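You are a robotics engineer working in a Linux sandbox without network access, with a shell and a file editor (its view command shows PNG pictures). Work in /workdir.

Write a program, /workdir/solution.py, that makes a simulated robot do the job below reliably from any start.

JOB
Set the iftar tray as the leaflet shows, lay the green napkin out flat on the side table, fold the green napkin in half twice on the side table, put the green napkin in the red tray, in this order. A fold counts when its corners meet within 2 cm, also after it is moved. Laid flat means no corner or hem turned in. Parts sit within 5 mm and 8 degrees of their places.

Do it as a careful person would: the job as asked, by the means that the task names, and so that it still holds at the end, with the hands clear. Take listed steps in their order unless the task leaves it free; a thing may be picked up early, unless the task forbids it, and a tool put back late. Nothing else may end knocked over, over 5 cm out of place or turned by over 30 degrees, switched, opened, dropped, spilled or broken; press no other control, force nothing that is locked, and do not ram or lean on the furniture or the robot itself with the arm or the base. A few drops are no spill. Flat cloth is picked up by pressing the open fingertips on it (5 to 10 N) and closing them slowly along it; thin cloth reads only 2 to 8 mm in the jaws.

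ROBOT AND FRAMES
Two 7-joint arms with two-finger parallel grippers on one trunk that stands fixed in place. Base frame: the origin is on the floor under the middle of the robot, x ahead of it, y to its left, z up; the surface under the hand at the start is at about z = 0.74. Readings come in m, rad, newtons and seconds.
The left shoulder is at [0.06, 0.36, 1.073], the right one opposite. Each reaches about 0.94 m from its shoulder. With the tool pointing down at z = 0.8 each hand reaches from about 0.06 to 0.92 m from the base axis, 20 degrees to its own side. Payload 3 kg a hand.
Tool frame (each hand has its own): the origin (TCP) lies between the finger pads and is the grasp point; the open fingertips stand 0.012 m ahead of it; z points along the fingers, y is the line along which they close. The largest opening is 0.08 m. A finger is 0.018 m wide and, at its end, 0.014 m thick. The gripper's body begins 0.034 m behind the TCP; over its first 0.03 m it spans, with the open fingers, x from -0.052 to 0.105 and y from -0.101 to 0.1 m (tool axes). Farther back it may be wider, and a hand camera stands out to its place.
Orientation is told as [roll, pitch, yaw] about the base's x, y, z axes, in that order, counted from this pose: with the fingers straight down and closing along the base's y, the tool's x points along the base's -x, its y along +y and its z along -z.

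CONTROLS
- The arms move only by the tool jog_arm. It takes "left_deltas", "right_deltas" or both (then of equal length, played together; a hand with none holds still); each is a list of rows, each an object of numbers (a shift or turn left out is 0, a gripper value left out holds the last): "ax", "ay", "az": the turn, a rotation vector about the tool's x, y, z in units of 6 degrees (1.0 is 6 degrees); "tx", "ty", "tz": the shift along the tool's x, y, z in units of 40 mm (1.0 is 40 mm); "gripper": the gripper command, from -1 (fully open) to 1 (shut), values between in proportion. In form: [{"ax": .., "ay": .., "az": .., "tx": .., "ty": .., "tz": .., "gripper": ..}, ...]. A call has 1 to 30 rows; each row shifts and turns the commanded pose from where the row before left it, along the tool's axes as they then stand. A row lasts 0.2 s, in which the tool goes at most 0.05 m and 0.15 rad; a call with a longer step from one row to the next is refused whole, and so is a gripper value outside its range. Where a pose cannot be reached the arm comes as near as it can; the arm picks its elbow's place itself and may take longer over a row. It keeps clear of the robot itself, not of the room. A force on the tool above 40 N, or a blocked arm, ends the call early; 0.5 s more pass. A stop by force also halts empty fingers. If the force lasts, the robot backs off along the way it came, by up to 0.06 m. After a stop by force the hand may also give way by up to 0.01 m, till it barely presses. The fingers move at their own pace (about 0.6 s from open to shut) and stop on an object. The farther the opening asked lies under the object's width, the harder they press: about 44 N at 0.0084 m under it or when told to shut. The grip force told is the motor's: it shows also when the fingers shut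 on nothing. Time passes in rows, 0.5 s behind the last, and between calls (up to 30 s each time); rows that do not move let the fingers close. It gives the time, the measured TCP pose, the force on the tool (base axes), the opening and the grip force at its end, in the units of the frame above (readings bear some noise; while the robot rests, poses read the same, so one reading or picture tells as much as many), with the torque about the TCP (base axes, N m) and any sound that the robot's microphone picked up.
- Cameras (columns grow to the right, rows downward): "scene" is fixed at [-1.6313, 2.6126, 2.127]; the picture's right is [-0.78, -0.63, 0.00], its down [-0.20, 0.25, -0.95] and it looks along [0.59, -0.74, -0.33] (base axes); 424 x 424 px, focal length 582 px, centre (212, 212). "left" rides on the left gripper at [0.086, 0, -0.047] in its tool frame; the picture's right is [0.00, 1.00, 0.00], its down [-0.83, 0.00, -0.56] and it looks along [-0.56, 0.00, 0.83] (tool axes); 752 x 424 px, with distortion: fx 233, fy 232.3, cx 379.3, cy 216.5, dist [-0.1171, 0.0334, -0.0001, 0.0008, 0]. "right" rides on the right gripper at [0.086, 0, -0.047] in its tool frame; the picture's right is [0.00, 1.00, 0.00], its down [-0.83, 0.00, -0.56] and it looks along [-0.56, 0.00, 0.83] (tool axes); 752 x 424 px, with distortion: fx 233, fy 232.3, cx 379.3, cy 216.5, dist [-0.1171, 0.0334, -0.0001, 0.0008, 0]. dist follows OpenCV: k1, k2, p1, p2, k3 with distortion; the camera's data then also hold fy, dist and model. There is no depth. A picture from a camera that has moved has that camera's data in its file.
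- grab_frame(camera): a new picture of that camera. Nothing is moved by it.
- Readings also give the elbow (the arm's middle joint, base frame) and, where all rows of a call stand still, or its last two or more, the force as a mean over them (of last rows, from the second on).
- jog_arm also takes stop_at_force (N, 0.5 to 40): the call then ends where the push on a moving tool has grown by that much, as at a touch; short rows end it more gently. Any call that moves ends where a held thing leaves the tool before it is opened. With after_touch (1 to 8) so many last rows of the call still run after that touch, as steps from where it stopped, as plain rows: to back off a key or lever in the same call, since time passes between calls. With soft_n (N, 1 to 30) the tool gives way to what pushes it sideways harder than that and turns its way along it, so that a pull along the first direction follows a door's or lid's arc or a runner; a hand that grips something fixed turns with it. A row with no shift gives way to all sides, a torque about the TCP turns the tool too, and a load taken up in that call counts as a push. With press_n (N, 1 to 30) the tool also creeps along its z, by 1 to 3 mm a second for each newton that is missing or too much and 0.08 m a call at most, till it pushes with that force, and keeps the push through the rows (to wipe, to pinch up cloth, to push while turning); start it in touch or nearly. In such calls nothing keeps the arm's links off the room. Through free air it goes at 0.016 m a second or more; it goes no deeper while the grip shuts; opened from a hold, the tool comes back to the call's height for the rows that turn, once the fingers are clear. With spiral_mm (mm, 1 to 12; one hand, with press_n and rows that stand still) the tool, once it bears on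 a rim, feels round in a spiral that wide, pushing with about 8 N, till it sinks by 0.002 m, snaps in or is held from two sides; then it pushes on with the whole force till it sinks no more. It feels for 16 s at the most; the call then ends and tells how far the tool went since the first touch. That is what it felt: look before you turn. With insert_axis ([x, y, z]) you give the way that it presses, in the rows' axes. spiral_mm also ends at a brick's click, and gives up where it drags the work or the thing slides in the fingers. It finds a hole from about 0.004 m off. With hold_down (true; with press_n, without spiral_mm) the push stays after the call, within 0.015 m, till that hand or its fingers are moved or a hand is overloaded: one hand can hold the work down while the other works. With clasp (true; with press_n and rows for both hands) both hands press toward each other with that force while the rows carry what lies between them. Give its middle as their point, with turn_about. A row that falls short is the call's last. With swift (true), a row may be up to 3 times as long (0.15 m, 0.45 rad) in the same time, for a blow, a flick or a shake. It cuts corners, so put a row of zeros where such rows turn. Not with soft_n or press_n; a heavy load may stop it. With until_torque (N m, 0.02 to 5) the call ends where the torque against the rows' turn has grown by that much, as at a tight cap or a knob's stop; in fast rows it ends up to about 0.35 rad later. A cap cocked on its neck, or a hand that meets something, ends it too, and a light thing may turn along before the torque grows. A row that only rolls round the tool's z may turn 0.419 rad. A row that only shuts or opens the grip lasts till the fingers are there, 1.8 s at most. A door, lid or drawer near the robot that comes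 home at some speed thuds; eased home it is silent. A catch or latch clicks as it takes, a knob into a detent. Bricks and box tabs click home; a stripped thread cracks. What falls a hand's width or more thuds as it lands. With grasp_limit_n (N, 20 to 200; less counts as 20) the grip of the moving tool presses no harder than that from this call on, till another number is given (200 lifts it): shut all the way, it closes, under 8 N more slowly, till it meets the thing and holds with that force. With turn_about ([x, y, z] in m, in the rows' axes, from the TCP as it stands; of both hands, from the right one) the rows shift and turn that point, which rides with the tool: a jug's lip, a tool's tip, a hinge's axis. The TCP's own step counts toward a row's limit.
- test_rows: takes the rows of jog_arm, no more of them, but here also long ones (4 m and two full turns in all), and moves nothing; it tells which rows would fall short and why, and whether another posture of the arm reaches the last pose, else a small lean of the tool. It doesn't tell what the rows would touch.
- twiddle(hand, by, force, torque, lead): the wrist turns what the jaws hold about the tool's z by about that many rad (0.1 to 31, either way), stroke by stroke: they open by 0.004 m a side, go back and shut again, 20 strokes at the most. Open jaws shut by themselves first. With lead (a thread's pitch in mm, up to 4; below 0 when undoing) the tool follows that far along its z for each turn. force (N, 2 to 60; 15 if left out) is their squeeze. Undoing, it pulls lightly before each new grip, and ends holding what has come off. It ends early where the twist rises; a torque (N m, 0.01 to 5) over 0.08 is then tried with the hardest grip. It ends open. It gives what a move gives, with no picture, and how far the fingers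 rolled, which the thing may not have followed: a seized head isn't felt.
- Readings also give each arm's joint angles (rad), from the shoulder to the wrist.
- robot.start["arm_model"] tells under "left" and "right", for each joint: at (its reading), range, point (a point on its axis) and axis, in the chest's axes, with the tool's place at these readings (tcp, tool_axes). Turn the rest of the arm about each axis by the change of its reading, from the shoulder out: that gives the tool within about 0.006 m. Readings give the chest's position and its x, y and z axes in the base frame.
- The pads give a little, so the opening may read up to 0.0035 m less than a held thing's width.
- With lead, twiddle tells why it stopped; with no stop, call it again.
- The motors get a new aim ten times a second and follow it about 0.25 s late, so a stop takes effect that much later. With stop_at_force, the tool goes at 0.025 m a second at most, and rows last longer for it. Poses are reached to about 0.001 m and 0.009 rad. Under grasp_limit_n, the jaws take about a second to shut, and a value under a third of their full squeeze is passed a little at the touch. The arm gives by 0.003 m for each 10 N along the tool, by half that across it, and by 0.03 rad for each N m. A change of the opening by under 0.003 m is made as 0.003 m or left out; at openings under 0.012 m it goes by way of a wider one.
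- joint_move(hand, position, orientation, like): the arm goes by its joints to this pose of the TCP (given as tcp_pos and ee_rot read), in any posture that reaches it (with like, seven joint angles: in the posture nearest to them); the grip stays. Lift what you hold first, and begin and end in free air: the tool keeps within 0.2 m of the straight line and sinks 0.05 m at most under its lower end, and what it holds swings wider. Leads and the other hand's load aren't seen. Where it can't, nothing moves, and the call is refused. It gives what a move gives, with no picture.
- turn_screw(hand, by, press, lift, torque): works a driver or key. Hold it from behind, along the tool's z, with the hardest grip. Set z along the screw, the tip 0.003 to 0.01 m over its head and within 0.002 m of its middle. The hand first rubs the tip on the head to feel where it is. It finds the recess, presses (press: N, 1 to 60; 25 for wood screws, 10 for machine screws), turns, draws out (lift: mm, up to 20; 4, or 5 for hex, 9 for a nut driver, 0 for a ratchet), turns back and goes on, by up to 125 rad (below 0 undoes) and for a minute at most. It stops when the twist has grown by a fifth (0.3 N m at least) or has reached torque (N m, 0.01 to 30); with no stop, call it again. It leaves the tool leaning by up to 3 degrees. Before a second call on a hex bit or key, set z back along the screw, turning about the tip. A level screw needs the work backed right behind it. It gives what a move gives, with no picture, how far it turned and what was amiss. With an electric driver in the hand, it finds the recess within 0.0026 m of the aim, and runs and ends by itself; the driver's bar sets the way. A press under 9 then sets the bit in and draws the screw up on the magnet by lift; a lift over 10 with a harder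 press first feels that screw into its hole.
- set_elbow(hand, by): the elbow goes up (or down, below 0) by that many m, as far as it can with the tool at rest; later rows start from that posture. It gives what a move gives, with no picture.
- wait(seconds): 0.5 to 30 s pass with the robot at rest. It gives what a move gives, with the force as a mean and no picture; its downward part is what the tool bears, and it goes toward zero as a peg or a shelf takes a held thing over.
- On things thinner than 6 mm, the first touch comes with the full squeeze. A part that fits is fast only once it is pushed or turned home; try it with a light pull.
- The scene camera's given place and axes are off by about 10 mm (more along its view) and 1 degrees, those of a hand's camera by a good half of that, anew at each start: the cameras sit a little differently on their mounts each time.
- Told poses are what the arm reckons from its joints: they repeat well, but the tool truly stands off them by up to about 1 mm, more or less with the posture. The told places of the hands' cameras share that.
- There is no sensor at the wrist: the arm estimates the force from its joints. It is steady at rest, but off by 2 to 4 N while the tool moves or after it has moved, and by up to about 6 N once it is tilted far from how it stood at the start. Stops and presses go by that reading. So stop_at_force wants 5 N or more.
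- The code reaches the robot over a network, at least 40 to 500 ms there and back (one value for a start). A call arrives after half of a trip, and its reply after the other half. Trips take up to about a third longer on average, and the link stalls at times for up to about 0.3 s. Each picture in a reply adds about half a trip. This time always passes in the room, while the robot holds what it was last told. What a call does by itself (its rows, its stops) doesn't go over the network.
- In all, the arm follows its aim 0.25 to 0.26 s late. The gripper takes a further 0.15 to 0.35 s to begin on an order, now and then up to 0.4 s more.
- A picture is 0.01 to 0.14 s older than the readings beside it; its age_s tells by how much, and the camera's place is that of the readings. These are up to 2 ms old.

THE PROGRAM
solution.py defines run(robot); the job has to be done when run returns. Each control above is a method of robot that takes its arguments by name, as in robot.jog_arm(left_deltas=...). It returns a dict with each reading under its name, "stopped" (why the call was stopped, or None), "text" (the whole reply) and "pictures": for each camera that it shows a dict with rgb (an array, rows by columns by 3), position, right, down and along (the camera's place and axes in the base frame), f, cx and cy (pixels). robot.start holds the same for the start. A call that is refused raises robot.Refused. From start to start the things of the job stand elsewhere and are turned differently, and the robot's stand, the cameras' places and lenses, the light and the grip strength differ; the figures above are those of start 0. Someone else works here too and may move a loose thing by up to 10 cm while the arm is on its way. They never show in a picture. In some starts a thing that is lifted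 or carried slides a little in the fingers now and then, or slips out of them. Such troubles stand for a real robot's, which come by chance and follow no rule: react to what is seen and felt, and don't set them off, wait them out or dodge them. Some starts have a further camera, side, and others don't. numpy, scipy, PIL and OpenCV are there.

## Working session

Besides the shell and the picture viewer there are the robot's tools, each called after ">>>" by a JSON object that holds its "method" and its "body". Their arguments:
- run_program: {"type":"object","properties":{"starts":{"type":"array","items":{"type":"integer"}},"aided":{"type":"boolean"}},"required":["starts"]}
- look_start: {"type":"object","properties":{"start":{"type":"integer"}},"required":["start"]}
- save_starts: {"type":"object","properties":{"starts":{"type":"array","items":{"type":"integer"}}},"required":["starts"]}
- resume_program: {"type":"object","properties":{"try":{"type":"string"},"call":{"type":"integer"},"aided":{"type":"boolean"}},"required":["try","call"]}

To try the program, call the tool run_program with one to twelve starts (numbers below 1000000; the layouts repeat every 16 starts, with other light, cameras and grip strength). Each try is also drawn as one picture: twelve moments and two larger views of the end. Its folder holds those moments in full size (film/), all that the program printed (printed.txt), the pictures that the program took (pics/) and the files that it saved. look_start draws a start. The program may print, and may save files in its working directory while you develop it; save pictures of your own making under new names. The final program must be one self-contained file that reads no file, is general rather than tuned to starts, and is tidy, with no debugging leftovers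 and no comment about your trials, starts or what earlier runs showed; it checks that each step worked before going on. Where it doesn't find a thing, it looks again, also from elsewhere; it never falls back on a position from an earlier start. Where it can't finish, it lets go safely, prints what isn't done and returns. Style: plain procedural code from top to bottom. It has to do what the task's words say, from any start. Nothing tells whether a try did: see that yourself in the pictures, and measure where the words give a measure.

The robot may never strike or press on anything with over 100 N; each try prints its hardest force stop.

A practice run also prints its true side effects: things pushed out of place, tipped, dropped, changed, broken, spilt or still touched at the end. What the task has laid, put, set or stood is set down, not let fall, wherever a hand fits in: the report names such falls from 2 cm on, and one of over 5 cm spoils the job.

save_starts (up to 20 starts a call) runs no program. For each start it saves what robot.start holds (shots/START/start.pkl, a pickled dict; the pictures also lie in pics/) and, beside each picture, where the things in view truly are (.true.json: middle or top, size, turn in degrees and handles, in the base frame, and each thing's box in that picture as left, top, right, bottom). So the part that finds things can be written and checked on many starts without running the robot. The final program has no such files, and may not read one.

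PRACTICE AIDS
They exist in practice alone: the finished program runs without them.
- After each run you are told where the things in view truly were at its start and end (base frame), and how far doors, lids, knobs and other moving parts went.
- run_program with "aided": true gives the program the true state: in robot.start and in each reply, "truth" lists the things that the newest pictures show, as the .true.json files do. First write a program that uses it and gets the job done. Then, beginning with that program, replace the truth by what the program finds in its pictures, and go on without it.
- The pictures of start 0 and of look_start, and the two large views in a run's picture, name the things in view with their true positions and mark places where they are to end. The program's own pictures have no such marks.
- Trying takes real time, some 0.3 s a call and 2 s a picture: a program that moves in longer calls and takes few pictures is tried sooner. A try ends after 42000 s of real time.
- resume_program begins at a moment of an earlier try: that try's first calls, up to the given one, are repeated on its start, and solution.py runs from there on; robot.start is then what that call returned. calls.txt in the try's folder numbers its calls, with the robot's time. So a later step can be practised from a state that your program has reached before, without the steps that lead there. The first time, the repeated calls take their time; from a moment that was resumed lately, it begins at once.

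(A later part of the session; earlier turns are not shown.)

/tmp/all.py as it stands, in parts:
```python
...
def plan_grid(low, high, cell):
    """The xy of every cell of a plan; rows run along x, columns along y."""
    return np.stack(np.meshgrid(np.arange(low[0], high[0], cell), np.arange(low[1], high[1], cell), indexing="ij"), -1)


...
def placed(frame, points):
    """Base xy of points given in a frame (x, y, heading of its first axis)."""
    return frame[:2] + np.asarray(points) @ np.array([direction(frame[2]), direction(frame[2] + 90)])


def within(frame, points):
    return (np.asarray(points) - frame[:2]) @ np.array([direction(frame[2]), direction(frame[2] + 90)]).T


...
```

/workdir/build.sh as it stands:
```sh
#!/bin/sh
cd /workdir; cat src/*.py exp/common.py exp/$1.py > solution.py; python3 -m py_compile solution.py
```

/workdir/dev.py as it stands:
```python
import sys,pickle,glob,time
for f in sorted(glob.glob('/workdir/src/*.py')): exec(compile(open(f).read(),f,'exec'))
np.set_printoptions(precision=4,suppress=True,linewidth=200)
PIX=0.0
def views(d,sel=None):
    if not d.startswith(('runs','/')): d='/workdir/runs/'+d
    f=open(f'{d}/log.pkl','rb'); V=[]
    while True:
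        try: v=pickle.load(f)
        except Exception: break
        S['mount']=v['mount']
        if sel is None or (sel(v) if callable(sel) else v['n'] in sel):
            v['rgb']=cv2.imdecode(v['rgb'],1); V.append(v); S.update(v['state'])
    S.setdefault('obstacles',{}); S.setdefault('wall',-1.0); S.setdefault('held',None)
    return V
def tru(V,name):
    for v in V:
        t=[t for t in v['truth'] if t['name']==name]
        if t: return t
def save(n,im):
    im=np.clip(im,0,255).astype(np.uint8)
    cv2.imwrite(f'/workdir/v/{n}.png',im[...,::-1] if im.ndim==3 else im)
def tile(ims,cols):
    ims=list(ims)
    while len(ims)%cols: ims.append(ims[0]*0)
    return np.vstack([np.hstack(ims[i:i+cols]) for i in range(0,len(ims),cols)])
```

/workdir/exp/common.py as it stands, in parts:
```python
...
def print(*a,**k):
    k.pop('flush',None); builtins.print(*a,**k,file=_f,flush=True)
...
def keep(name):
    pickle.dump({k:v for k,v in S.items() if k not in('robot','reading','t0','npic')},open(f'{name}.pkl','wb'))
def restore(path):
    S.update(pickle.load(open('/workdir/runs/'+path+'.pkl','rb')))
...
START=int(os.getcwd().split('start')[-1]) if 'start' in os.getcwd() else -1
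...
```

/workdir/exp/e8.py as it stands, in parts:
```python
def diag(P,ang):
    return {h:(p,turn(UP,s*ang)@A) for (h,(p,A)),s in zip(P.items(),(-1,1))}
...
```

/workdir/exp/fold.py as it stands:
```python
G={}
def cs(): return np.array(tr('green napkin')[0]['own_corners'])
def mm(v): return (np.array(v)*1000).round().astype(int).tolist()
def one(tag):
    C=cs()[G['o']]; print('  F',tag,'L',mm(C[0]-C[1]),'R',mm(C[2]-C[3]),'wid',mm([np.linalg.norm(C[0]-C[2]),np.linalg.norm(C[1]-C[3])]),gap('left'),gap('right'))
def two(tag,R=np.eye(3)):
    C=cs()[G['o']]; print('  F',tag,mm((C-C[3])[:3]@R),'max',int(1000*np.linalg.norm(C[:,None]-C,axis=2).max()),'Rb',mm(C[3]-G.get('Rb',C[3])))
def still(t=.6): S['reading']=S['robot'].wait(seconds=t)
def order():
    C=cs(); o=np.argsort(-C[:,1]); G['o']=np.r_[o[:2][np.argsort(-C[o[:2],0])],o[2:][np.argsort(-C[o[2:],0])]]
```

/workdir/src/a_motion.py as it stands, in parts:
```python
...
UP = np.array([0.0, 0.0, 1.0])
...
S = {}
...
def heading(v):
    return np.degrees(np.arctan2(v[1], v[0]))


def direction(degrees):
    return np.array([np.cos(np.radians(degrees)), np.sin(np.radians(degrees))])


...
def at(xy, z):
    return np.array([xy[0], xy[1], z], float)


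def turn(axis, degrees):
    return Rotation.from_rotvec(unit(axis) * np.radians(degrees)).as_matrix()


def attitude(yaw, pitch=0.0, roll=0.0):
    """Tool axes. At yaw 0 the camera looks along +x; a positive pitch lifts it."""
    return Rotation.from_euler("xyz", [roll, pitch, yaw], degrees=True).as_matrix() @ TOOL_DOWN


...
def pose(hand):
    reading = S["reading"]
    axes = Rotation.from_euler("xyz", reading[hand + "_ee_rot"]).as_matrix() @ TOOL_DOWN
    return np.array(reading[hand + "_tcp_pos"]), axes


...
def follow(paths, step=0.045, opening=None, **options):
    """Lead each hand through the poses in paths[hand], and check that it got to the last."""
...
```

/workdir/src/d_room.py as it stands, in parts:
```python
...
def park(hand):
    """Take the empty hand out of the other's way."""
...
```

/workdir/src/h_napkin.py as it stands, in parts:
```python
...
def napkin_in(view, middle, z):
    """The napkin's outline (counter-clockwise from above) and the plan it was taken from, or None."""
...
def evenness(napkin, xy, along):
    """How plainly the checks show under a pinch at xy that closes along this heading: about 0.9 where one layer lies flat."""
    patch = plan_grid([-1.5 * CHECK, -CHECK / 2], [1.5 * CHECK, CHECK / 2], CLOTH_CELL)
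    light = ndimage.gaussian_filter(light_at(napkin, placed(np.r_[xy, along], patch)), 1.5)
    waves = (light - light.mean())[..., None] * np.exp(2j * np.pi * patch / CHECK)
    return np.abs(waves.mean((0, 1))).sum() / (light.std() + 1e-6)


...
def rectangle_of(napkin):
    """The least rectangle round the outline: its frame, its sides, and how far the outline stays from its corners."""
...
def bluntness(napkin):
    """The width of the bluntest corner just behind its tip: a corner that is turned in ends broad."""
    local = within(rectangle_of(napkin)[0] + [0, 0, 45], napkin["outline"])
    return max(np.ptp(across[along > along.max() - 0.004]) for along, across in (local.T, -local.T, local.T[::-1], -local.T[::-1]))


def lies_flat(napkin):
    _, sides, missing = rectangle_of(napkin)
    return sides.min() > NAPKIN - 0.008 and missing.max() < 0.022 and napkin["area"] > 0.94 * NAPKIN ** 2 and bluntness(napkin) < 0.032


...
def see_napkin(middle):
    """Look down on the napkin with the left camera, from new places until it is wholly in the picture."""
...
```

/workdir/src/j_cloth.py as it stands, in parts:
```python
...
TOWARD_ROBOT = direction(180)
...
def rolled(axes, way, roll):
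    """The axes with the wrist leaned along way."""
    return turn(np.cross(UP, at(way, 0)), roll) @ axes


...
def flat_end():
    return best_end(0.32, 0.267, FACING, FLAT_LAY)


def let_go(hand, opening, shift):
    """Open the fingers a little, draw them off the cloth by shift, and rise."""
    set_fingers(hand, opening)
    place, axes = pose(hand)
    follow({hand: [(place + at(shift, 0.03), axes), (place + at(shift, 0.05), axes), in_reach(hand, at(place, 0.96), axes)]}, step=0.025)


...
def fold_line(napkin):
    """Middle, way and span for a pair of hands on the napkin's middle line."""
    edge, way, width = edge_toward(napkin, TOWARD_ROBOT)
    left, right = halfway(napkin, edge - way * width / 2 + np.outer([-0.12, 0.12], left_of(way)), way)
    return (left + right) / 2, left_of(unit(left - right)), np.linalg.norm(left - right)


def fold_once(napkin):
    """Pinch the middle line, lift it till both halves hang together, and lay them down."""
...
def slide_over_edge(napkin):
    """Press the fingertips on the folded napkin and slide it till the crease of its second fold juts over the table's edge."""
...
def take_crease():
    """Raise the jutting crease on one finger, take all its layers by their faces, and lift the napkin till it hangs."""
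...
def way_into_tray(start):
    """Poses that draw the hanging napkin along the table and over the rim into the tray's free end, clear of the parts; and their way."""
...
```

```bash
cd /workdir; cat > exp/e31.py <<'E'
exec(open('/workdir/exp/fold.py').read())
RUN=int(os.getcwd().split('/')[-1][:3])
HALF={57:'096',62:'097'}
V=eval(open('/workdir/variants.txt').read()).get(RUN,{})
def swing(middle,radius,shift=.004,H=((0,30,80,140,180),(0,.053,.08,.045,0)),R=((0,180),(0,0)),Y=((0,180),(0,0)),P=((0,180),(0,0)),step=.02,cuts=(100,140,180),slack=0,**k):
    middle=middle-[0,shift,0]; radius+=shift
    def pos(angle):
        rise=np.interp(angle,*H); way=direction(-angle)
        r=np.sqrt(radius**2-rise**2)-slack*np.sin(np.radians(angle))
        return middle+at(r*direction(90-angle),rise),rolled(rolled(attitude(90-angle+np.interp(angle,*Y)),direction(90-angle),np.interp(angle,*P)),way,np.interp(angle,*R))
    a=10
    for c in cuts:
        follow({"left":[pos(x) for x in range(a,c+1,10)]},step=step); a=c+10
        C=cs()[G['o']]; print('  F',c,'Li-Lo',mm((C[0]-C[1])@turn(UP,180-c)),'Lo',mm(C[1]-C[3]),'Rb',mm(C[3]-G['Rb'])[:2])
def transfer(middle):
    n=see_napkin(middle[:2]+[.07,-.07])
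    slide_over_edge(n); take_crease(); still(); two('hang')
    path,way=way_into_tray(pose("left")[0][:2]); R=turn(UP,heading(way)+90)@np.diag([1,-1,1])
    follow({"left":path},step=0.02)
    let_go("left",0.02,0.012*way); two('tray',R)
def main(robot):
    print('  F',V)
    if START in HALF:
        restore(f'{HALF[START]}_start{START}/half'); G.update(S['G']); middle,radius=G['middle'],G['radius']
        if START==57: park('right')
    else:
        restore(f'094_start{START}/flat')
        n=see_napkin(flat_end()+[.13,0]); order()
        fold_once(n); one('fold1')
        middle,radius=(pose("left")[0]+pose("right")[0])/2,np.linalg.norm(pose("left")[0]-pose("right")[0])/2
        let_go("right",0.02,0.004*TOWARD_ROBOT); park('right')
        G['Rb']=cs()[G['o'][3]]; S['G']=dict(G,middle=middle,radius=radius); keep('half'); print('  F HALF',robot.n)
    swing(middle,radius,**V)
    let_go("left",0.02,0.004*TOWARD_ROBOT); two('fold2')
    if V.get('tray'): transfer(middle)
E
cat > variants.txt <<'E'
{98:dict(shift=.008),
99:dict(shift=.008,R=((0,60,100,160,180),(0,0,25,20,10))),
100:dict(shift=.008,H=((0,30,80,140,180),(0,.04,.055,.03,0))),
101:dict(shift=.008,H=((0,30,70,100,140,180),(0,.06,.1,.1,.06,0))),
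}
E
./build.sh e31
```

```text
(no output)
```

>>> {"method": "resume_program", "body": {"try": "097_start62", "call": 23, "aided": true}}

```text
start 62: the program ran to its end; ended at 62 s after 10 calls; force stops 0; side effects: napkin is still touched; picture: runs/098_start62/film.png
truly, at the start (base frame, m): red tray middle [0.447, -0.119, 0.748], turned 80.0 degrees; steel coaster middle [0.418, -0.474, 0.758], turned 15.0 degrees; tea glass middle [0.58, -0.568, 0.767], turned -167.0 degrees; glass cover middle [0.542, -0.32, 0.766], turned -70.0 degrees; date bowl middle [0.443, -0.34, 0.762], turned -87.0 degrees; date middle [0.339, -0.339, 0.759], turned -17.0 degrees; date middle [0.344, -0.387, 0.759], turned 45.0 degrees; date middle [0.283, -0.368, 0.759], turned -149.0 degrees; green napkin middle [0.475, 0.08, 0.754], its own corners [[0.442, 0.048, 0.741], [0.401, 0.113, 0.741], [0.484, 0.233, 0.741], [0.555, -0.013, 0.741]], 37% lying open; side table top [0.625, -0.165, 0.74], turned -90.0 degrees; red tray top [0.501, -0.129, 0.744], turned 80.0 degrees; iftar tray leaflet middle [0.763, -0.214, 0.873], turned -88.0 degrees; wooden board middle [0.429, -0.397, 0.745], turned -93.0 degrees
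truly, at the end (base frame, m): red tray middle [0.447, -0.119, 0.748], turned 80.0 degrees; steel coaster middle [0.418, -0.474, 0.758], turned 15.0 degrees; tea glass middle [0.58, -0.568, 0.767], turned -167.0 degrees; glass cover middle [0.542, -0.32, 0.766], turned -70.0 degrees; date bowl middle [0.443, -0.34, 0.762], turned -87.0 degrees; date middle [0.339, -0.339, 0.759], turned -17.0 degrees; date middle [0.344, -0.387, 0.759], turned 45.0 degrees; date middle [0.283, -0.368, 0.759], turned -149.0 degrees; green napkin middle [0.519, 0.21, 1.41], its own corners [[0.514, 0.167, 1.224], [0.509, 0.232, 1.334], [0.488, 0.214, 1.495], [0.471, 0.219, 1.332]], 11% lying open; side table top [0.625, -0.165, 0.74], turned -90.0 degrees; red tray top [0.501, -0.129, 0.744], turned 80.0 degrees; cendol press leaflet middle [0.924, 0.135, 1.693], turned -90.0 degrees; iftar tray leaflet middle [0.763, -0.214, 0.873], turned -88.0 degrees
```

>>> {"method": "resume_program", "body": {"try": "097_start62", "call": 23, "aided": true}}

```text
start 62: the program ran to its end; ended at 64 s after 11 calls; force stops 0; side effects: napkin is still touched; picture: runs/099_start62/film.png
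truly, at the start (base frame, m): red tray middle [0.447, -0.119, 0.748], turned 80.0 degrees; steel coaster middle [0.418, -0.474, 0.758], turned 15.0 degrees; tea glass middle [0.58, -0.568, 0.767], turned -167.0 degrees; glass cover middle [0.542, -0.32, 0.766], turned -70.0 degrees; date bowl middle [0.443, -0.34, 0.762], turned -87.0 degrees; date middle [0.339, -0.339, 0.759], turned -17.0 degrees; date middle [0.344, -0.387, 0.759], turned 45.0 degrees; date middle [0.283, -0.368, 0.759], turned -149.0 degrees; green napkin middle [0.475, 0.08, 0.754], its own corners [[0.442, 0.048, 0.741], [0.401, 0.113, 0.741], [0.484, 0.233, 0.741], [0.555, -0.013, 0.741]], 37% lying open; side table top [0.625, -0.165, 0.74], turned -90.0 degrees; red tray top [0.501, -0.129, 0.744], turned 80.0 degrees; iftar tray leaflet middle [0.763, -0.214, 0.873], turned -88.0 degrees; wooden board middle [0.429, -0.397, 0.745], turned -93.0 degrees
truly, at the end (base frame, m): red tray middle [0.447, -0.119, 0.748], turned 80.0 degrees; steel coaster middle [0.418, -0.474, 0.758], turned 15.0 degrees; tea glass middle [0.58, -0.568, 0.767], turned -167.0 degrees; glass cover middle [0.542, -0.32, 0.766], turned -70.0 degrees; date bowl middle [0.443, -0.34, 0.762], turned -87.0 degrees; date middle [0.339, -0.339, 0.759], turned -17.0 degrees; date middle [0.344, -0.387, 0.759], turned 45.0 degrees; date middle [0.283, -0.368, 0.759], turned -149.0 degrees; green napkin middle [0.519, 0.209, 1.41], its own corners [[0.514, 0.167, 1.224], [0.509, 0.232, 1.334], [0.488, 0.214, 1.495], [0.47, 0.219, 1.332]], 11% lying open; side table top [0.625, -0.165, 0.74], turned -90.0 degrees; red tray top [0.501, -0.129, 0.744], turned 80.0 degrees; cendol press leaflet middle [0.924, 0.135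, 1.693], turned -90.0 degrees; iftar tray leaflet middle [0.763, -0.214, 0.873], turned -88.0 degrees
```

>>> {"method": "resume_program", "body": {"try": "097_start62", "call": 23, "aided": true}}

```text
start 62: the program ran to its end; ended at 63 s after 10 calls; force stops 0; side effects: napkin is still touched; picture: runs/100_start62/film.png
truly, at the start (base frame, m): red tray middle [0.447, -0.119, 0.748], turned 80.0 degrees; steel coaster middle [0.418, -0.474, 0.758], turned 15.0 degrees; tea glass middle [0.58, -0.568, 0.767], turned -167.0 degrees; glass cover middle [0.542, -0.32, 0.766], turned -70.0 degrees; date bowl middle [0.443, -0.34, 0.762], turned -87.0 degrees; date middle [0.339, -0.339, 0.759], turned -17.0 degrees; date middle [0.344, -0.387, 0.759], turned 45.0 degrees; date middle [0.283, -0.368, 0.759], turned -149.0 degrees; green napkin middle [0.475, 0.08, 0.754], its own corners [[0.442, 0.048, 0.741], [0.401, 0.113, 0.741], [0.484, 0.233, 0.741], [0.555, -0.013, 0.741]], 37% lying open; side table top [0.625, -0.165, 0.74], turned -90.0 degrees; red tray top [0.501, -0.129, 0.744], turned 80.0 degrees; iftar tray leaflet middle [0.763, -0.214, 0.873], turned -88.0 degrees; wooden board middle [0.429, -0.397, 0.745], turned -93.0 degrees
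truly, at the end (base frame, m): red tray middle [0.447, -0.119, 0.748], turned 80.0 degrees; steel coaster middle [0.418, -0.474, 0.758], turned 15.0 degrees; tea glass middle [0.58, -0.568, 0.767], turned -167.0 degrees; glass cover middle [0.542, -0.32, 0.766], turned -70.0 degrees; date bowl middle [0.443, -0.34, 0.762], turned -87.0 degrees; date middle [0.339, -0.339, 0.759], turned -17.0 degrees; date middle [0.344, -0.387, 0.759], turned 45.0 degrees; date middle [0.283, -0.368, 0.759], turned -149.0 degrees; green napkin middle [0.519, 0.21, 1.41], its own corners [[0.514, 0.167, 1.224], [0.509, 0.232, 1.334], [0.488, 0.214, 1.495], [0.47, 0.219, 1.332]], 10% lying open; side table top [0.625, -0.165, 0.74], turned -90.0 degrees; red tray top [0.501, -0.129, 0.744], turned 80.0 degrees; cendol press leaflet middle [0.924, 0.135, 1.693], turned -90.0 degrees; iftar tray leaflet middle [0.763, -0.214, 0.873], turned -88.0 degrees
```

>>> {"method": "resume_program", "body": {"try": "097_start62", "call": 23, "aided": true}}

```text
start 62: the program ran to its end; ended at 62 s after 10 calls; force stops 0; side effects: napkin is still touched; picture: runs/101_start62/film.png
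truly, at the start (base frame, m): red tray middle [0.447, -0.119, 0.748], turned 80.0 degrees; steel coaster middle [0.418, -0.474, 0.758], turned 15.0 degrees; tea glass middle [0.58, -0.568, 0.767], turned -167.0 degrees; glass cover middle [0.542, -0.32, 0.766], turned -70.0 degrees; date bowl middle [0.443, -0.34, 0.762], turned -87.0 degrees; date middle [0.339, -0.339, 0.759], turned -17.0 degrees; date middle [0.344, -0.387, 0.759], turned 45.0 degrees; date middle [0.283, -0.368, 0.759], turned -149.0 degrees; green napkin middle [0.475, 0.08, 0.754], its own corners [[0.442, 0.048, 0.741], [0.401, 0.113, 0.741], [0.484, 0.233, 0.741], [0.555, -0.013, 0.741]], 37% lying open; side table top [0.625, -0.165, 0.74], turned -90.0 degrees; red tray top [0.501, -0.129, 0.744], turned 80.0 degrees; iftar tray leaflet middle [0.763, -0.214, 0.873], turned -88.0 degrees; wooden board middle [0.429, -0.397, 0.745], turned -93.0 degrees
truly, at the end (base frame, m): red tray middle [0.447, -0.119, 0.748], turned 80.0 degrees; steel coaster middle [0.418, -0.474, 0.758], turned 15.0 degrees; tea glass middle [0.58, -0.568, 0.767], turned -167.0 degrees; glass cover middle [0.542, -0.32, 0.766], turned -70.0 degrees; date bowl middle [0.443, -0.34, 0.762], turned -87.0 degrees; date middle [0.339, -0.339, 0.759], turned -17.0 degrees; date middle [0.344, -0.387, 0.759], turned 45.0 degrees; date middle [0.283, -0.368, 0.759], turned -149.0 degrees; green napkin middle [0.519, 0.209, 1.41], its own corners [[0.514, 0.167, 1.224], [0.509, 0.232, 1.334], [0.488, 0.214, 1.495], [0.47, 0.219, 1.332]], 11% lying open; side table top [0.625, -0.165, 0.74], turned -90.0 degrees; red tray top [0.501, -0.129, 0.744], turned 80.0 degrees; cendol press leaflet middle [0.924, 0.135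, 1.693], turned -90.0 degrees; iftar tray leaflet middle [0.763, -0.214, 0.873], turned -88.0 degrees
```

```bash
cd /workdir; for r in 098 099 100 101; do grep -v pic runs/${r}_start*/log.txt | head -12 | cut -c1-200; done
```

```text
  F {'shift': 0.008}
  F 100 Li-Lo [63, 17, 110] Lo [44, -52, -108] Rb [-113, 146]
  F 140 Li-Lo [38, 53, 110] Lo [44, -52, -108] Rb [-114, 146]
  F 180 Li-Lo [-6, 64, 110] Lo [44, -51, -108] Rb [-113, 145]
  F fold2 [[39, 14, 2], [44, -51, -108], [18, -4, 163]] max 276 Rb [-114, 145, 591]
  F {'shift': 0.008, 'R': ((0, 60, 100, 160, 180), (0, 0, 25, 20, 10))}
  F 100 Li-Lo [62, 16, 110] Lo [43, -51, -108] Rb [-113, 145]
  F 140 Li-Lo [38, 53, 110] Lo [44, -52, -108] Rb [-114, 146]
  F 180 Li-Lo [-6, 65, 110] Lo [44, -52, -108] Rb [-113, 146]
  F fold2 [[39, 13, 2], [44, -51, -108], [18, -4, 163]] max 276 Rb [-114, 145, 591]
  F {'shift': 0.008, 'H': ((0, 30, 80, 140, 180), (0, 0.04, 0.055, 0.03, 0))}
  F 100 Li-Lo [63, 17, 110] Lo [45, -52, -108] Rb [-114, 146]
  F 140 Li-Lo [37, 54, 110] Lo [44, -52, -108] Rb [-113, 146]
  F 180 Li-Lo [-6, 64, 110] Lo [44, -52, -108] Rb [-113, 146]
  F fold2 [[39, 13, 2], [44, -52, -108], [18, -5, 163]] max 276 Rb [-114, 146, 591]
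  F {'shift': 0.008, 'H': ((0, 30, 70, 100, 140, 180), (0, 0.06, 0.1, 0.1, 0.06, 0))}
  F 100 Li-Lo [62, 17, 110] Lo [44, -51, -108] Rb [-113, 145]
  F 140 Li-Lo [37, 54, 110] Lo [45, -52, -108] Rb [-114, 146]
  F 180 Li-Lo [-6, 65, 110] Lo [44, -52, -108] Rb [-113, 146]
  F fold2 [[39, 13, 2], [44, -52, -108], [18, -5, 163]] max 276 Rb [-114, 146, 591]
```

```bash
cd /workdir; sed -n '133,137p' runs/097_start62/calls.txt | cut -c1-150; python3 - <<'E'
v=eval(open('variants.txt').read()); open('variants.txt','w').write(repr({k+4:x for k,x in v.items()}))
E
ls runs | tail -2
```

```text
133 188.7 s jog_arm
134 188.9 s test_rows
135 192.6 s jog_arm
136 192.7 s test_rows
137 199.4 s jog_arm
100_start62
101_start62
```

>>> {"method": "resume_program", "body": {"try": "097_start62", "call": 135, "aided": true}}

```text
start 62: the program ran to its end; ended at 206 s after 9 calls; force stops 0; side effects: none; picture: runs/102_start62/film.png
truly, at the start (base frame, m): red tray middle [0.447, -0.119, 0.748], turned 80.0 degrees; steel coaster middle [0.418, -0.474, 0.758], turned 15.0 degrees; tea glass middle [0.58, -0.568, 0.767], turned -167.0 degrees; glass cover middle [0.542, -0.32, 0.766], turned -70.0 degrees; date bowl middle [0.443, -0.34, 0.762], turned -87.0 degrees; date middle [0.339, -0.339, 0.759], turned -17.0 degrees; date middle [0.344, -0.387, 0.759], turned 45.0 degrees; date middle [0.283, -0.368, 0.759], turned -149.0 degrees; green napkin middle [0.475, 0.08, 0.754], its own corners [[0.442, 0.048, 0.741], [0.401, 0.113, 0.741], [0.484, 0.233, 0.741], [0.555, -0.013, 0.741]], 37% lying open; side table top [0.625, -0.165, 0.74], turned -90.0 degrees; red tray top [0.501, -0.129, 0.744], turned 80.0 degrees; iftar tray leaflet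 middle [0.763, -0.214, 0.873], turned -88.0 degrees; wooden board middle [0.429, -0.397, 0.745], turned -93.0 degrees
truly, at the end (base frame, m): red tray middle [0.447, -0.119, 0.748], turned 80.0 degrees; steel coaster middle [0.418, -0.474, 0.758], turned 15.0 degrees; tea glass middle [0.58, -0.568, 0.767], turned -167.0 degrees; glass cover middle [0.542, -0.32, 0.766], turned -70.0 degrees; date bowl middle [0.443, -0.34, 0.762], turned -87.0 degrees; date middle [0.339, -0.339, 0.759], turned -17.0 degrees; date middle [0.344, -0.387, 0.759], turned 45.0 degrees; date middle [0.283, -0.368, 0.759], turned -149.0 degrees; green napkin middle [0.509, 0.13, 0.744], its own corners [[0.586, 0.055, 0.741], [0.58, 0.085, 0.742], [0.577, 0.051, 0.741], [0.577, 0.068, 0.741]], 26% lying open; side table top [0.625, -0.165, 0.74], turned -90.0 degrees; red tray top [0.501, -0.129, 0.744], turned 80.0 degrees; wooden board middle [0.429, -0.397, 0.745], turned -93.0 degrees; iftar tray leaflet middle [0.763, -0.214, 0.873], turned -88.0 degrees
```

```bash
cd /workdir; for r in 102; do grep -v pic runs/${r}_start*/log.txt | head -12 | cut -c1-200; done
```

```text
  F {'shift': 0.008}
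  F 100 Li-Lo [-16, 25, 0] Lo [50, 190, 0] Rb [0, 0]
  F 140 Li-Lo [0, 34, 0] Lo [59, 78, 0] Rb [0, 0]
  F 180 Li-Lo [-6, 31, 1] Lo [9, -14, 0] Rb [-7, -5]
  F fold2 [[3, 17, 1], [9, -13, 0], [0, -17, 0]] max 34 Rb [-7, -5, 0]
```

>>> {"method": "resume_program", "body": {"try": "097_start62", "call": 135, "aided": true}}

```text
start 62: the program ran to its end; ended at 208 s after 9 calls; force stops 0; side effects: none; picture: runs/103_start62/film.png
truly, at the start (base frame, m): red tray middle [0.447, -0.119, 0.748], turned 80.0 degrees; steel coaster middle [0.418, -0.474, 0.758], turned 15.0 degrees; tea glass middle [0.58, -0.568, 0.767], turned -167.0 degrees; glass cover middle [0.542, -0.32, 0.766], turned -70.0 degrees; date bowl middle [0.443, -0.34, 0.762], turned -87.0 degrees; date middle [0.339, -0.339, 0.759], turned -17.0 degrees; date middle [0.344, -0.387, 0.759], turned 45.0 degrees; date middle [0.283, -0.368, 0.759], turned -149.0 degrees; green napkin middle [0.475, 0.08, 0.754], its own corners [[0.442, 0.048, 0.741], [0.401, 0.113, 0.741], [0.484, 0.233, 0.741], [0.555, -0.013, 0.741]], 37% lying open; side table top [0.625, -0.165, 0.74], turned -90.0 degrees; red tray top [0.501, -0.129, 0.744], turned 80.0 degrees; iftar tray leaflet middle [0.763, -0.214, 0.873], turned -88.0 degrees; wooden board middle [0.429, -0.397, 0.745], turned -93.0 degrees
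truly, at the end (base frame, m): red tray middle [0.447, -0.119, 0.748], turned 80.0 degrees; steel coaster middle [0.418, -0.474, 0.758], turned 15.0 degrees; tea glass middle [0.58, -0.568, 0.767], turned -167.0 degrees; glass cover middle [0.542, -0.32, 0.766], turned -70.0 degrees; date bowl middle [0.443, -0.34, 0.762], turned -87.0 degrees; date middle [0.339, -0.339, 0.759], turned -17.0 degrees; date middle [0.344, -0.387, 0.759], turned 45.0 degrees; date middle [0.283, -0.368, 0.759], turned -149.0 degrees; green napkin middle [0.512, 0.131, 0.743], its own corners [[0.591, 0.055, 0.741], [0.589, 0.063, 0.742], [0.582, 0.054, 0.741], [0.581, 0.071, 0.741]], 27% lying open; side table top [0.625, -0.165, 0.74], turned -90.0 degrees; red tray top [0.501, -0.129, 0.744], turned 80.0 degrees; wooden board middle [0.429, -0.397, 0.745], turned -93.0 degrees; iftar tray leaflet middle [0.763, -0.214, 0.873], turned -88.0 degrees
```

>>> {"method": "resume_program", "body": {"try": "097_start62", "call": 135, "aided": true}}

```text
start 62: the program ran to its end; ended at 206 s after 9 calls; force stops 0; side effects: none; picture: runs/104_start62/film.png
truly, at the start (base frame, m): red tray middle [0.447, -0.119, 0.748], turned 80.0 degrees; steel coaster middle [0.418, -0.474, 0.758], turned 15.0 degrees; tea glass middle [0.58, -0.568, 0.767], turned -167.0 degrees; glass cover middle [0.542, -0.32, 0.766], turned -70.0 degrees; date bowl middle [0.443, -0.34, 0.762], turned -87.0 degrees; date middle [0.339, -0.339, 0.759], turned -17.0 degrees; date middle [0.344, -0.387, 0.759], turned 45.0 degrees; date middle [0.283, -0.368, 0.759], turned -149.0 degrees; green napkin middle [0.475, 0.08, 0.754], its own corners [[0.442, 0.048, 0.741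], [0.401, 0.113, 0.741], [0.484, 0.233, 0.741], [0.555, -0.013, 0.741]], 37% lying open; side table top [0.625, -0.165, 0.74], turned -90.0 degrees; red tray top [0.501, -0.129, 0.744], turned 80.0 degrees; iftar tray leaflet middle [0.763, -0.214, 0.873], turned -88.0 degrees; wooden board middle [0.429, -0.397, 0.745], turned -93.0 degrees
truly, at the end (base frame, m): red tray middle [0.447, -0.119, 0.748], turned 80.0 degrees; steel coaster middle [0.418, -0.474, 0.758], turned 15.0 degrees; tea glass middle [0.58, -0.568, 0.767], turned -167.0 degrees; glass cover middle [0.542, -0.32, 0.766], turned -70.0 degrees; date bowl middle [0.443, -0.34, 0.762], turned -87.0 degrees; date middle [0.339, -0.339, 0.759], turned -17.0 degrees; date middle [0.344, -0.387, 0.759], turned 45.0 degrees; date middle [0.283, -0.368, 0.759], turned -149.0 degrees; green napkin middle [0.508, 0.129, 0.743], its own corners [[0.585, 0.053, 0.741], [0.578, 0.056, 0.741], [0.577, 0.051, 0.741], [0.577, 0.067, 0.741]], 27% lying open; side table top [0.625, -0.165, 0.74], turned -90.0 degrees; red tray top [0.501, -0.129, 0.744], turned 80.0 degrees; wooden board middle [0.429, -0.397, 0.745], turned -93.0 degrees; iftar tray leaflet middle [0.763, -0.214, 0.873], turned -88.0 degrees
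```

>>> {"method": "resume_program", "body": {"try": "097_start62", "call": 135, "aided": true}}

```text
start 62: the program ran to its end; ended at 206 s after 9 calls; force stops 0; side effects: none; picture: runs/105_start62/film.png
truly, at the start (base frame, m): red tray middle [0.447, -0.119, 0.748], turned 80.0 degrees; steel coaster middle [0.418, -0.474, 0.758], turned 15.0 degrees; tea glass middle [0.58, -0.568, 0.767], turned -167.0 degrees; glass cover middle [0.542, -0.32, 0.766], turned -70.0 degrees; date bowl middle [0.443, -0.34, 0.762], turned -87.0 degrees; date middle [0.339, -0.339, 0.759], turned -17.0 degrees; date middle [0.344, -0.387, 0.759], turned 45.0 degrees; date middle [0.283, -0.368, 0.759], turned -149.0 degrees; green napkin middle [0.475, 0.08, 0.754], its own corners [[0.442, 0.048, 0.741], [0.401, 0.113, 0.741], [0.484, 0.233, 0.741], [0.555, -0.013, 0.741]], 37% lying open; side table top [0.625, -0.165, 0.74], turned -90.0 degrees; red tray top [0.501, -0.129, 0.744], turned 80.0 degrees; iftar tray leaflet middle [0.763, -0.214, 0.873], turned -88.0 degrees; wooden board middle [0.429, -0.397, 0.745], turned -93.0 degrees
truly, at the end (base frame, m): red tray middle [0.447, -0.119, 0.748], turned 80.0 degrees; steel coaster middle [0.418, -0.474, 0.758], turned 15.0 degrees; tea glass middle [0.58, -0.568, 0.767], turned -167.0 degrees; glass cover middle [0.542, -0.32, 0.766], turned -70.0 degrees; date bowl middle [0.443, -0.34, 0.762], turned -87.0 degrees; date middle [0.339, -0.339, 0.759], turned -17.0 degrees; date middle [0.344, -0.387, 0.759], turned 45.0 degrees; date middle [0.283, -0.368, 0.759], turned -149.0 degrees; green napkin middle [0.508, 0.131, 0.744], its own corners [[0.585, 0.057, 0.741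], [0.581, 0.075, 0.743], [0.579, 0.052, 0.741], [0.58, 0.069, 0.741]], 26% lying open; side table top [0.625, -0.165, 0.74], turned -90.0 degrees; red tray top [0.501, -0.129, 0.744], turned 80.0 degrees; wooden board middle [0.429, -0.397, 0.745], turned -93.0 degrees; iftar tray leaflet middle [0.763, -0.214, 0.873], turned -88.0 degrees
```

```bash
cd /workdir; for r in 103 104 105; do grep -v pic runs/${r}_start*/log.txt | head -12 | cut -c1-200; done
```

```text
  F {'shift': 0.008, 'R': ((0, 60, 100, 160, 180), (0, 0, 25, 20, 10))}
  F 100 Li-Lo [-5, 9, 0] Lo [50, 189, 0] Rb [0, 0]
  F 140 Li-Lo [-4, 8, 0] Lo [60, 83, 0] Rb [0, 0]
  F 180 Li-Lo [-1, 9, 1] Lo [9, -17, 0] Rb [-3, -2]
  F fold2 [[8, -8, 1], [10, -16, 0], [1, -17, 0]] max 18 Rb [-3, -2, 0]
  F {'shift': 0.008, 'H': ((0, 30, 80, 140, 180), (0, 0.04, 0.055, 0.03, 0))}
  F 100 Li-Lo [-6, 9, 0] Lo [57, 204, 0] Rb [0, 0]
  F 140 Li-Lo [-7, 7, 0] Lo [64, 84, 0] Rb [0, 0]
  F 180 Li-Lo [-8, 5, 0] Lo [10, -16, 0] Rb [-8, -6]
  F fold2 [[1, -11, 0], [8, -14, 0], [0, -16, 0]] max 16 Rb [-7, -6, 0]
  F {'shift': 0.008, 'H': ((0, 30, 70, 100, 140, 180), (0, 0.06, 0.1, 0.1, 0.06, 0))}
  F 100 Li-Lo [-13, 12, -1] Lo [-6, 203, 9] Rb [0, 0]
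  F 140 Li-Lo [4, 24, 0] Lo [41, 60, 0] Rb [0, 0]
  F 180 Li-Lo [-4, 18, 2] Lo [5, -12, 0] Rb [-4, -4]
  F fold2 [[1, 6, 2], [5, -12, 0], [-1, -17, 0]] max 23 Rb [-4, -4, 0]
```

```bash
cd /workdir; cat > t46.py <<'E'
exec(open('dev.py').read())
import re
def shear_of(napkin):
    middle,way,_=fold_line(napkin)
    along,across=within(np.r_[middle,heading(way)],napkin['outline']).T
    return [(across[(np.abs(along+.12)<.015)&(side*across>.1)].mean()-across[(np.abs(along-.12)<.015)&(side*across>.1)].mean())*-1.25 for side in(-1,1)]
for d in sum([sorted(glob.glob(f'runs/{r}_start*')) for r in sys.argv[1:]],[]):
    V=views(d)
    for i,v in enumerate(V):
        if not v['tag'].endswith('see_napkin'): continue
        t=[t for t in v['truth'] if t['name']=='green napkin']
        if not t or t[0]['lies_open']<.92: continue
        C=np.array(t[0]['own_corners'])[:,:2]
        S['mount']=v['mount']; c=np.array(t[0]['centre'][:2]); n=napkin_in(v,c,.742)
        F,sd,ms=rectangle_of(n); D=sorted(int(1000*np.linalg.norm(a-b)) for a,b in itertools.combinations(C,2))
        m,way,_=fold_line(n); q=plan_grid([-.1,-.11],[.101,.111],.05).reshape(-1,2)
        ev=[evenness(n,p,heading(way)) for p in placed(np.r_[m,heading(way)],np.array([[0,-.12],[0,-.06],[0,0],[0,.06],[0,.12]]))]
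        print(d[5:8],d[-2:],f"{v['n']:3d} {t[0]['lies_open']:.2f} {t[0]['top_z']:.3f}",D,f"area {n['area']/.09:.3f}",(sd*1000).round().astype(int),(ms*1000).round().astype(int),'bl',int(1000*bluntness(n)),'sh',(np.array(shear_of(n))*1000).round().astype(int),'ev',np.round(min(ev),2),int(lies_flat(n)))
E
python3 t46.py 094 093 092 090 086 2>&1 | head -60
```

```text
094 49  22 1.00 0.745 [303, 303, 303, 307, 425, 434] area 0.980 [303 302] [16  4  7  4] bl 25 sh [ -8 -10] ev 0.82 1
094 53  22 1.00 0.753 [296, 297, 303, 304, 422, 426] area 0.981 [305 301] [ 6 15  3  7] bl 26 sh [-7 -8] ev 0.84 1
094 54 118 0.96 0.750 [287, 292, 298, 303, 400, 434] area 0.962 [308 301] [11 17  5 29] bl 34 sh [-24 -15] ev 0.85 0
094 55  22 0.96 0.747 [298, 302, 302, 306, 417, 437] area 0.959 [305 302] [13 12 11  4] bl 25 sh [-18 -15] ev 0.82 1
094 56  22 0.99 0.747 [301, 302, 304, 306, 426, 431] area 0.977 [303 299] [13  5  7  4] bl 25 sh [-1 -4] ev 0.85 1
094 57  22 0.99 0.750 [296, 303, 305, 305, 423, 431] area 0.977 [303 302] [6 4 9 3] bl 9 sh [ -3 -11] ev 0.83 1
094 58  44 0.97 0.753 [298, 300, 303, 307, 426, 428] area 0.973 [303 300] [ 5 16  6  3] bl 24 sh [ 0 -7] ev 0.83 1
094 59 104 0.95 0.754 [289, 295, 295, 301, 415, 420] area 0.948 [308 293] [ 3 11 14 12] bl 23 sh [ -7 -12] ev 0.7 1
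094 60  22 1.00 0.746 [303, 304, 304, 305, 429, 431] area 0.992 [303 303] [5 3 5 4] bl 10 sh [-4 -7] ev 0.85 1
094 62  22 0.99 0.750 [295, 302, 305, 306, 418, 435] area 0.970 [307 300] [11  9 14  2] bl 21 sh [-14 -17] ev 0.83 1
094 63  81 0.99 0.755 [287, 292, 294, 302, 396, 434] area 0.980 [304 304] [ 3 15  3 16] bl 25 sh [-10 -17] ev 0.81 1
094 68  22 0.98 0.748 [302, 303, 304, 305, 424, 434] area 0.983 [304 302] [8 1 7 4] bl 9 sh [-8 -9] ev 0.81 1
093 53  98 0.96 0.751 [290, 299, 300, 301, 409, 432] area 0.953 [308 298] [13  2 12 13] bl 26 sh [-13 -22] ev 0.82 1
093 54  84 0.94 0.748 [284, 294, 300, 306, 415, 422] area 0.916 [299 289] [ 6 17 14  2] bl 26 sh [  8 -12] ev 0.84 0
093 55  81 0.94 0.765 [271, 301, 305, 307, 411, 425] area 0.912 [299 296] [ 2 17 16 16] bl 19 sh [  6 -29] ev 0.68 0
093 55 103 0.99 0.744 [303, 303, 304, 308, 424, 436] area 0.976 [303 302] [ 2 11  2  7] bl 11 sh [-15  -9] ev 0.84 1
093 55 130 1.00 0.748 [300, 306, 308, 308, 431, 434] area 0.991 [303 302] [4 4 3 8] bl 12 sh [ -2 -10] ev 0.85 1
093 55 157 0.98 0.749 [300, 301, 303, 307, 425, 430] area 0.979 [304 297] [4 7 4 7] bl 12 sh [-10  -8] ev 0.84 1
093 56  74 0.99 0.745 [302, 303, 305, 306, 426, 434] area 0.984 [305 302] [ 6  3 17  4] bl 24 sh [ -8 -10] ev 0.86 1
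093 59 157 0.95 0.753 [293, 294, 299, 300, 417, 421] area 0.963 [306 299] [3 8 8 9] bl 11 sh [-5 -3] ev 0.85 1
093 62  94 0.97 0.747 [300, 302, 303, 305, 418, 437] area 0.968 [308 300] [10 17  3 11] bl 22 sh [-16 -18] ev 0.83 1
093 63  67 0.98 0.750 [299, 301, 304, 307, 427, 430] area 0.982 [303 302] [7 3 5 4] bl 10 sh [-6 -9] ev 0.82 1
093 68  96 0.99 0.748 [302, 304, 304, 304, 424, 434] area 0.980 [303 301] [7 1 8 3] bl 9 sh [ -7 -11] ev 0.82 1
092 49  86 0.94 0.753 [296, 298, 298, 299, 417, 424] area 0.951 [304 296] [ 4  6  4 13] bl 12 sh [-16 -10] ev 0.81 1
092 49 113 0.98 0.755 [297, 300, 301, 303, 415, 433] area 0.970 [303 300] [18  3  6  2] bl 14 sh [-15  -7] ev 0.81 1
090 48  25 0.99 0.747 [302, 303, 304, 305, 426, 432] area 0.983 [303 301] [14  3  5  4] bl 24 sh [-7 -8] ev 0.84 1
090 48  50 0.99 0.745 [301, 305, 305, 306, 426, 434] area 0.988 [305 301] [12  9  3  6] bl 25 sh [-7 -8] ev 0.85 1
090 50  25 1.00 0.746 [304, 304, 304, 306, 427, 433] area 0.987 [304 302] [14  2  6  6] bl 26 sh [-6 -7] ev 0.86 1
090 50  50 0.98 0.749 [291, 302, 304, 307, 419, 432] area 0.972 [303 302] [ 7 12 16  2] bl 24 sh [ -7 -19] ev 0.83 1
090 54  51 0.99 0.747 [292, 297, 304, 306, 418, 429] area 0.960 [303 300] [ 9 10 17  3] bl 14 sh [  3 -15] ev 0.87 1
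090 58  25 1.00 0.746 [303, 303, 304, 306, 426, 434] area 0.990 [305 302] [9 3 6 4] bl 9 sh [-10  -9] ev 0.84 1
090 58  50 0.98 0.751 [292, 300, 305, 307, 424, 428] area 0.978 [306 301] [ 3  7 15 11] bl 22 sh [ -3 -11] ev 0.84 1
090 60  26 0.98 0.747 [296, 302, 303, 303, 417, 434] area 0.969 [305 302] [11 11 15  4] bl 25 sh [-14 -17] ev 0.82 1
090 60  76 0.96 0.754 [274, 292, 299, 304, 393, 433] area 0.956 [309 298] [11  4 26  4] bl 26 sh [-12 -25] ev 0.77 0
086 56  69 1.00 0.746 [302, 302, 305, 305, 426, 432] area 0.991 [305 303] [14  3  9  5] bl 24 sh [ -6 -10] ev 0.85 1
086 58 114 0.98 0.747 [300, 300, 301, 303, 420, 430] area 0.979 [306 300] [ 4  9  4 11] bl 12 sh [-13  -9] ev 0.83 1
086 60 100 0.99 0.747 [301, 304, 305, 306, 429, 430] area 0.991 [304 303] [ 5  6  8 13] bl 26 sh [ 0 -5] ev 0.87 1
086 68  72 0.99 0.747 [303, 304, 304, 305, 427, 432] area 0.987 [303 302] [3 7 2 6] bl 11 sh [-7 -7] ev 0.81 1
```

```bash
cd /workdir; python3 - <<'E'
b=dict(H=((0,30,80,140,180),(0,.04,.058,.035,0)),R=((0,60,100,160,180),(0,0,25,20,10)),tray=1,cuts=(180,))
open('variants.txt','w').write(repr({106:dict(b,shift=.007),107:dict(b,shift=.004),108:dict(b,shift=.004),109:dict(b,shift=.007),110:dict(b,shift=.004)}))
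E
ls runs | tail -1
```

```text
105_start62
```

>>> {"method": "resume_program", "body": {"try": "097_start62", "call": 135, "aided": true}}

```text
start 62: the program ran to its end; ended at 254 s after 34 calls; force stops 0; side effects: none; picture: runs/106_start62/film.png
truly, at the start (base frame, m): red tray middle [0.447, -0.119, 0.748], turned 80.0 degrees; steel coaster middle [0.418, -0.474, 0.758], turned 15.0 degrees; tea glass middle [0.58, -0.568, 0.767], turned -167.0 degrees; glass cover middle [0.542, -0.32, 0.766], turned -70.0 degrees; date bowl middle [0.443, -0.34, 0.762], turned -87.0 degrees; date middle [0.339, -0.339, 0.759], turned -17.0 degrees; date middle [0.344, -0.387, 0.759], turned 45.0 degrees; date middle [0.283, -0.368, 0.759], turned -149.0 degrees; green napkin middle [0.475, 0.08, 0.754], its own corners [[0.442, 0.048, 0.741], [0.401, 0.113, 0.741], [0.484, 0.233, 0.741], [0.555, -0.013, 0.741]], 37% lying open; side table top [0.625, -0.165, 0.74], turned -90.0 degrees; red tray top [0.501, -0.129, 0.744], turned 80.0 degrees; iftar tray leaflet middle [0.763, -0.214, 0.873], turned -88.0 degrees; wooden board middle [0.429, -0.397, 0.745], turned -93.0 degrees
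truly, at the end (base frame, m): red tray middle [0.447, -0.119, 0.748], turned 80.0 degrees; steel coaster middle [0.418, -0.474, 0.758], turned 15.0 degrees; tea glass middle [0.58, -0.568, 0.767], turned -167.0 degrees; glass cover middle [0.542, -0.32, 0.766], turned -70.0 degrees; date bowl middle [0.443, -0.34, 0.762], turned -87.0 degrees; date middle [0.339, -0.339, 0.759], turned -17.0 degrees; date middle [0.344, -0.387, 0.759], turned 45.0 degrees; date middle [0.283, -0.368, 0.759], turned -149.0 degrees; green napkin middle [0.509, -0.131, 0.746], its own corners [[0.596, -0.078, 0.745], [0.592, -0.072, 0.745], [0.594, -0.066, 0.745], [0.593, -0.082, 0.748]], 27% lying open; side table top [0.625, -0.165, 0.74], turned -90.0 degrees; red tray top [0.501, -0.129, 0.744], turned 80.0 degrees; iftar tray leaflet middle [0.763, -0.214, 0.873], turned -88.0 degrees; wooden board middle [0.429, -0.397, 0.745], turned -93.0 degrees
```

>>> {"method": "resume_program", "body": {"try": "096_start57", "call": 142, "aided": true}}

```text
start 57: the program ran to its end; ended at 260 s after 35 calls; force stops 0; side effects: none; picture: runs/107_start57/film.png
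truly, at the start (base frame, m): red tray middle [0.464, 0.047, 0.748], turned -85.0 degrees; steel coaster middle [0.437, -0.306, 0.755], turned 102.0 degrees; tea glass middle [0.65, -0.343, 0.767], turned 63.0 degrees; glass cover middle [0.593, -0.177, 0.763], turned 58.0 degrees; date bowl middle [0.325, -0.202, 0.762], turned 91.0 degrees; date middle [0.484, -0.164, 0.759], turned -14.0 degrees; date middle [0.285, -0.126, 0.759], turned 85.0 degrees; date middle [0.296, -0.326, 0.749], turned -22.0 degrees; green napkin middle [0.424, 0.277, 0.756], its own corners [[0.399, 0.246, 0.741], [0.338, 0.263, 0.75], [0.368, 0.312, 0.744], [0.532, 0.223, 0.741]], 30% lying open; side table top [0.625, 0.035, 0.74], turned -90.0 degrees; red tray top [0.409, 0.043, 0.744], turned -85.0 degrees; wooden board middle [0.43, -0.21, 0.745], turned -90.0 degrees; iftar tray leaflet middle [0.795, -0.025, 0.873], turned -88.0 degrees
truly, at the end (base frame, m): red tray middle [0.464, 0.047, 0.748], turned -85.0 degrees; steel coaster middle [0.437, -0.306, 0.755], turned 102.0 degrees; tea glass middle [0.65, -0.343, 0.767], turned 63.0 degrees; glass cover middle [0.593, -0.177, 0.763], turned 58.0 degrees; date bowl middle [0.325, -0.202, 0.762], turned 91.0 degrees; date middle [0.484, -0.164, 0.759], turned -14.0 degrees; date middle [0.285, -0.126, 0.759], turned 85.0 degrees; date middle [0.296, -0.326, 0.749], turned -22.0 degrees; green napkin middle [0.405, 0.042, 0.747], its own corners [[0.466, 0.122, 0.745], [0.47, 0.117, 0.745], [0.465, 0.125, 0.747], [0.464, 0.128, 0.747]], 27% lying open; side table top [0.625, 0.035, 0.74], turned -90.0 degrees; red tray top [0.409, 0.043, 0.744], turned -85.0 degrees; wooden board middle [0.43, -0.21, 0.745], turned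 -90.0 degrees; iftar tray leaflet middle [0.795, -0.025, 0.873], turned -88.0 degrees
```

>>> {"method": "resume_program", "body": {"try": "094_start60", "call": 115, "aided": true}}

```text
start 60: the program ran to its end; ended at 283 s after 59 calls; force stops 0; side effects: none; picture: runs/108_start60/film.png
truly, at the start (base frame, m): red tray middle [0.42, -0.087, 0.748], turned -101.0 degrees; steel coaster middle [0.424, -0.436, 0.758], turned 74.0 degrees; tea glass middle [0.56, -0.418, 0.794], turned -53.0 degrees; glass cover middle [0.555, -0.305, 0.766], turned 87.0 degrees; date bowl middle [0.405, -0.322, 0.762], turned -94.0 degrees; date middle [0.483, -0.323, 0.759], turned -158.0 degrees; date middle [0.296, -0.291, 0.759], turned 99.0 degrees; date middle [0.364, -0.406, 0.759], turned -115.0 degrees; green napkin middle [0.439, 0.159, 0.754], its own corners [[0.402, 0.135, 0.741], [0.35, 0.181, 0.753], [0.462, 0.316, 0.741], [0.506, 0.059, 0.741]], 38% lying open; side table top [0.625, -0.115, 0.74], turned -90.0 degrees; red tray top [0.366, -0.076, 0.744], turned -101.0 degrees; iftar tray leaflet middle [0.79, -0.139, 0.873], turned -80.0 degrees; wooden board middle [0.438, -0.361, 0.745], turned -94.0 degrees
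truly, at the end (base frame, m): red tray middle [0.42, -0.087, 0.748], turned -101.0 degrees; steel coaster middle [0.424, -0.436, 0.758], turned 74.0 degrees; tea glass middle [0.56, -0.418, 0.794], turned -53.0 degrees; glass cover middle [0.555, -0.305, 0.766], turned 87.0 degrees; date bowl middle [0.405, -0.322, 0.762], turned -94.0 degrees; date middle [0.483, -0.323, 0.759], turned -158.0 degrees; date middle [0.296, -0.291, 0.759], turned 99.0 degrees; date middle [0.364, -0.406, 0.759], turned -115.0 degrees; green napkin middle [0.364, -0.076, 0.746], its own corners [[0.445, -0.014, 0.745], [0.446, -0.021, 0.745], [0.446, -0.016, 0.747], [0.444, -0.012, 0.747]], 27% lying open; side table top [0.625, -0.115, 0.74], turned -90.0 degrees; red tray top [0.366, -0.076, 0.744], turned -101.0 degrees; wooden board middle [0.438, -0.361, 0.745], turned -94.0 degrees; iftar tray leaflet middle [0.79, -0.139, 0.873], turned -80.0 degrees
```

```bash
cd /workdir; for r in 106 107 108; do grep -v pic runs/${r}_start*/log.txt | head -12 | cut -c1-160; done
```

```text
  F {'H': ((0, 30, 80, 140, 180), (0, 0.04, 0.058, 0.035, 0)), 'R': ((0, 60, 100, 160, 180), (0, 0, 25, 20, 10)), 'tray': 1, 'cuts': (180,), 'shift': 0.007}
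  F 180 Li-Lo [-1, 8, 1] Lo [7, -15, 0] Rb [-3, -3]
  F fold2 [[6, -7, 1], [8, -14, 0], [0, -16, 0]] max 16 Rb [-3, -3, 0]
  F hang [[0, -19, -15], [15, -31, -8], [0, -15, -19]] max 35 Rb [-19, 328, 42]
  F tray [[-3, -10, -3], [2, -4, -3], [-2, -16, -3]] max 16 Rb [9, -155, 7]
  F {'H': ((0, 30, 80, 140, 180), (0, 0.04, 0.058, 0.035, 0)), 'R': ((0, 60, 100, 160, 180), (0, 0, 25, 20, 10)), 'tray': 1, 'cuts': (180,), 'shift': 0.004}
  F 180 Li-Lo [-4, -4, -3] Lo [6, 3, 4] Rb [-1, -1]
  F fold2 [[2, -1, 1], [6, 3, 4], [1, -3, 1]] max 8 Rb [-1, -1, 0]
  F hang [[1, -21, -2], [2, -25, 2], [0, -16, -4]] max 25 Rb [9, 365, 35]
  F tray [[1, 3, -2], [4, 8, -2], [-1, -3, 0]] max 12 Rb [-45, -93, 6]
  F {'H': ((0, 30, 80, 140, 180), (0, 0.04, 0.058, 0.035, 0)), 'R': ((0, 60, 100, 160, 180), (0, 0, 25, 20, 10)), 'tray': 1, 'cuts': (180,), 'shift': 0.004}
  F fold1 L [2, -3, 0] R [0, 0, 1] wid [303, 306] 0.002 0.0017
  F HALF 25
  F 180 Li-Lo [-5, -5, 0] Lo [9, 4, 2] Rb [-1, -1]
  F fold2 [[4, -1, 2], [9, 4, 2], [0, 0, 1]] max 10 Rb [-1, -1, 0]
  F hang [[-2, -12, -4], [1, -14, 2], [-4, -3, -3]] max 14 Rb [-7, 327, 34]
  F tray [[-1, -2, -2], [1, 5, -2], [-3, -4, 0]] max 9 Rb [-98, -111, 6]
```

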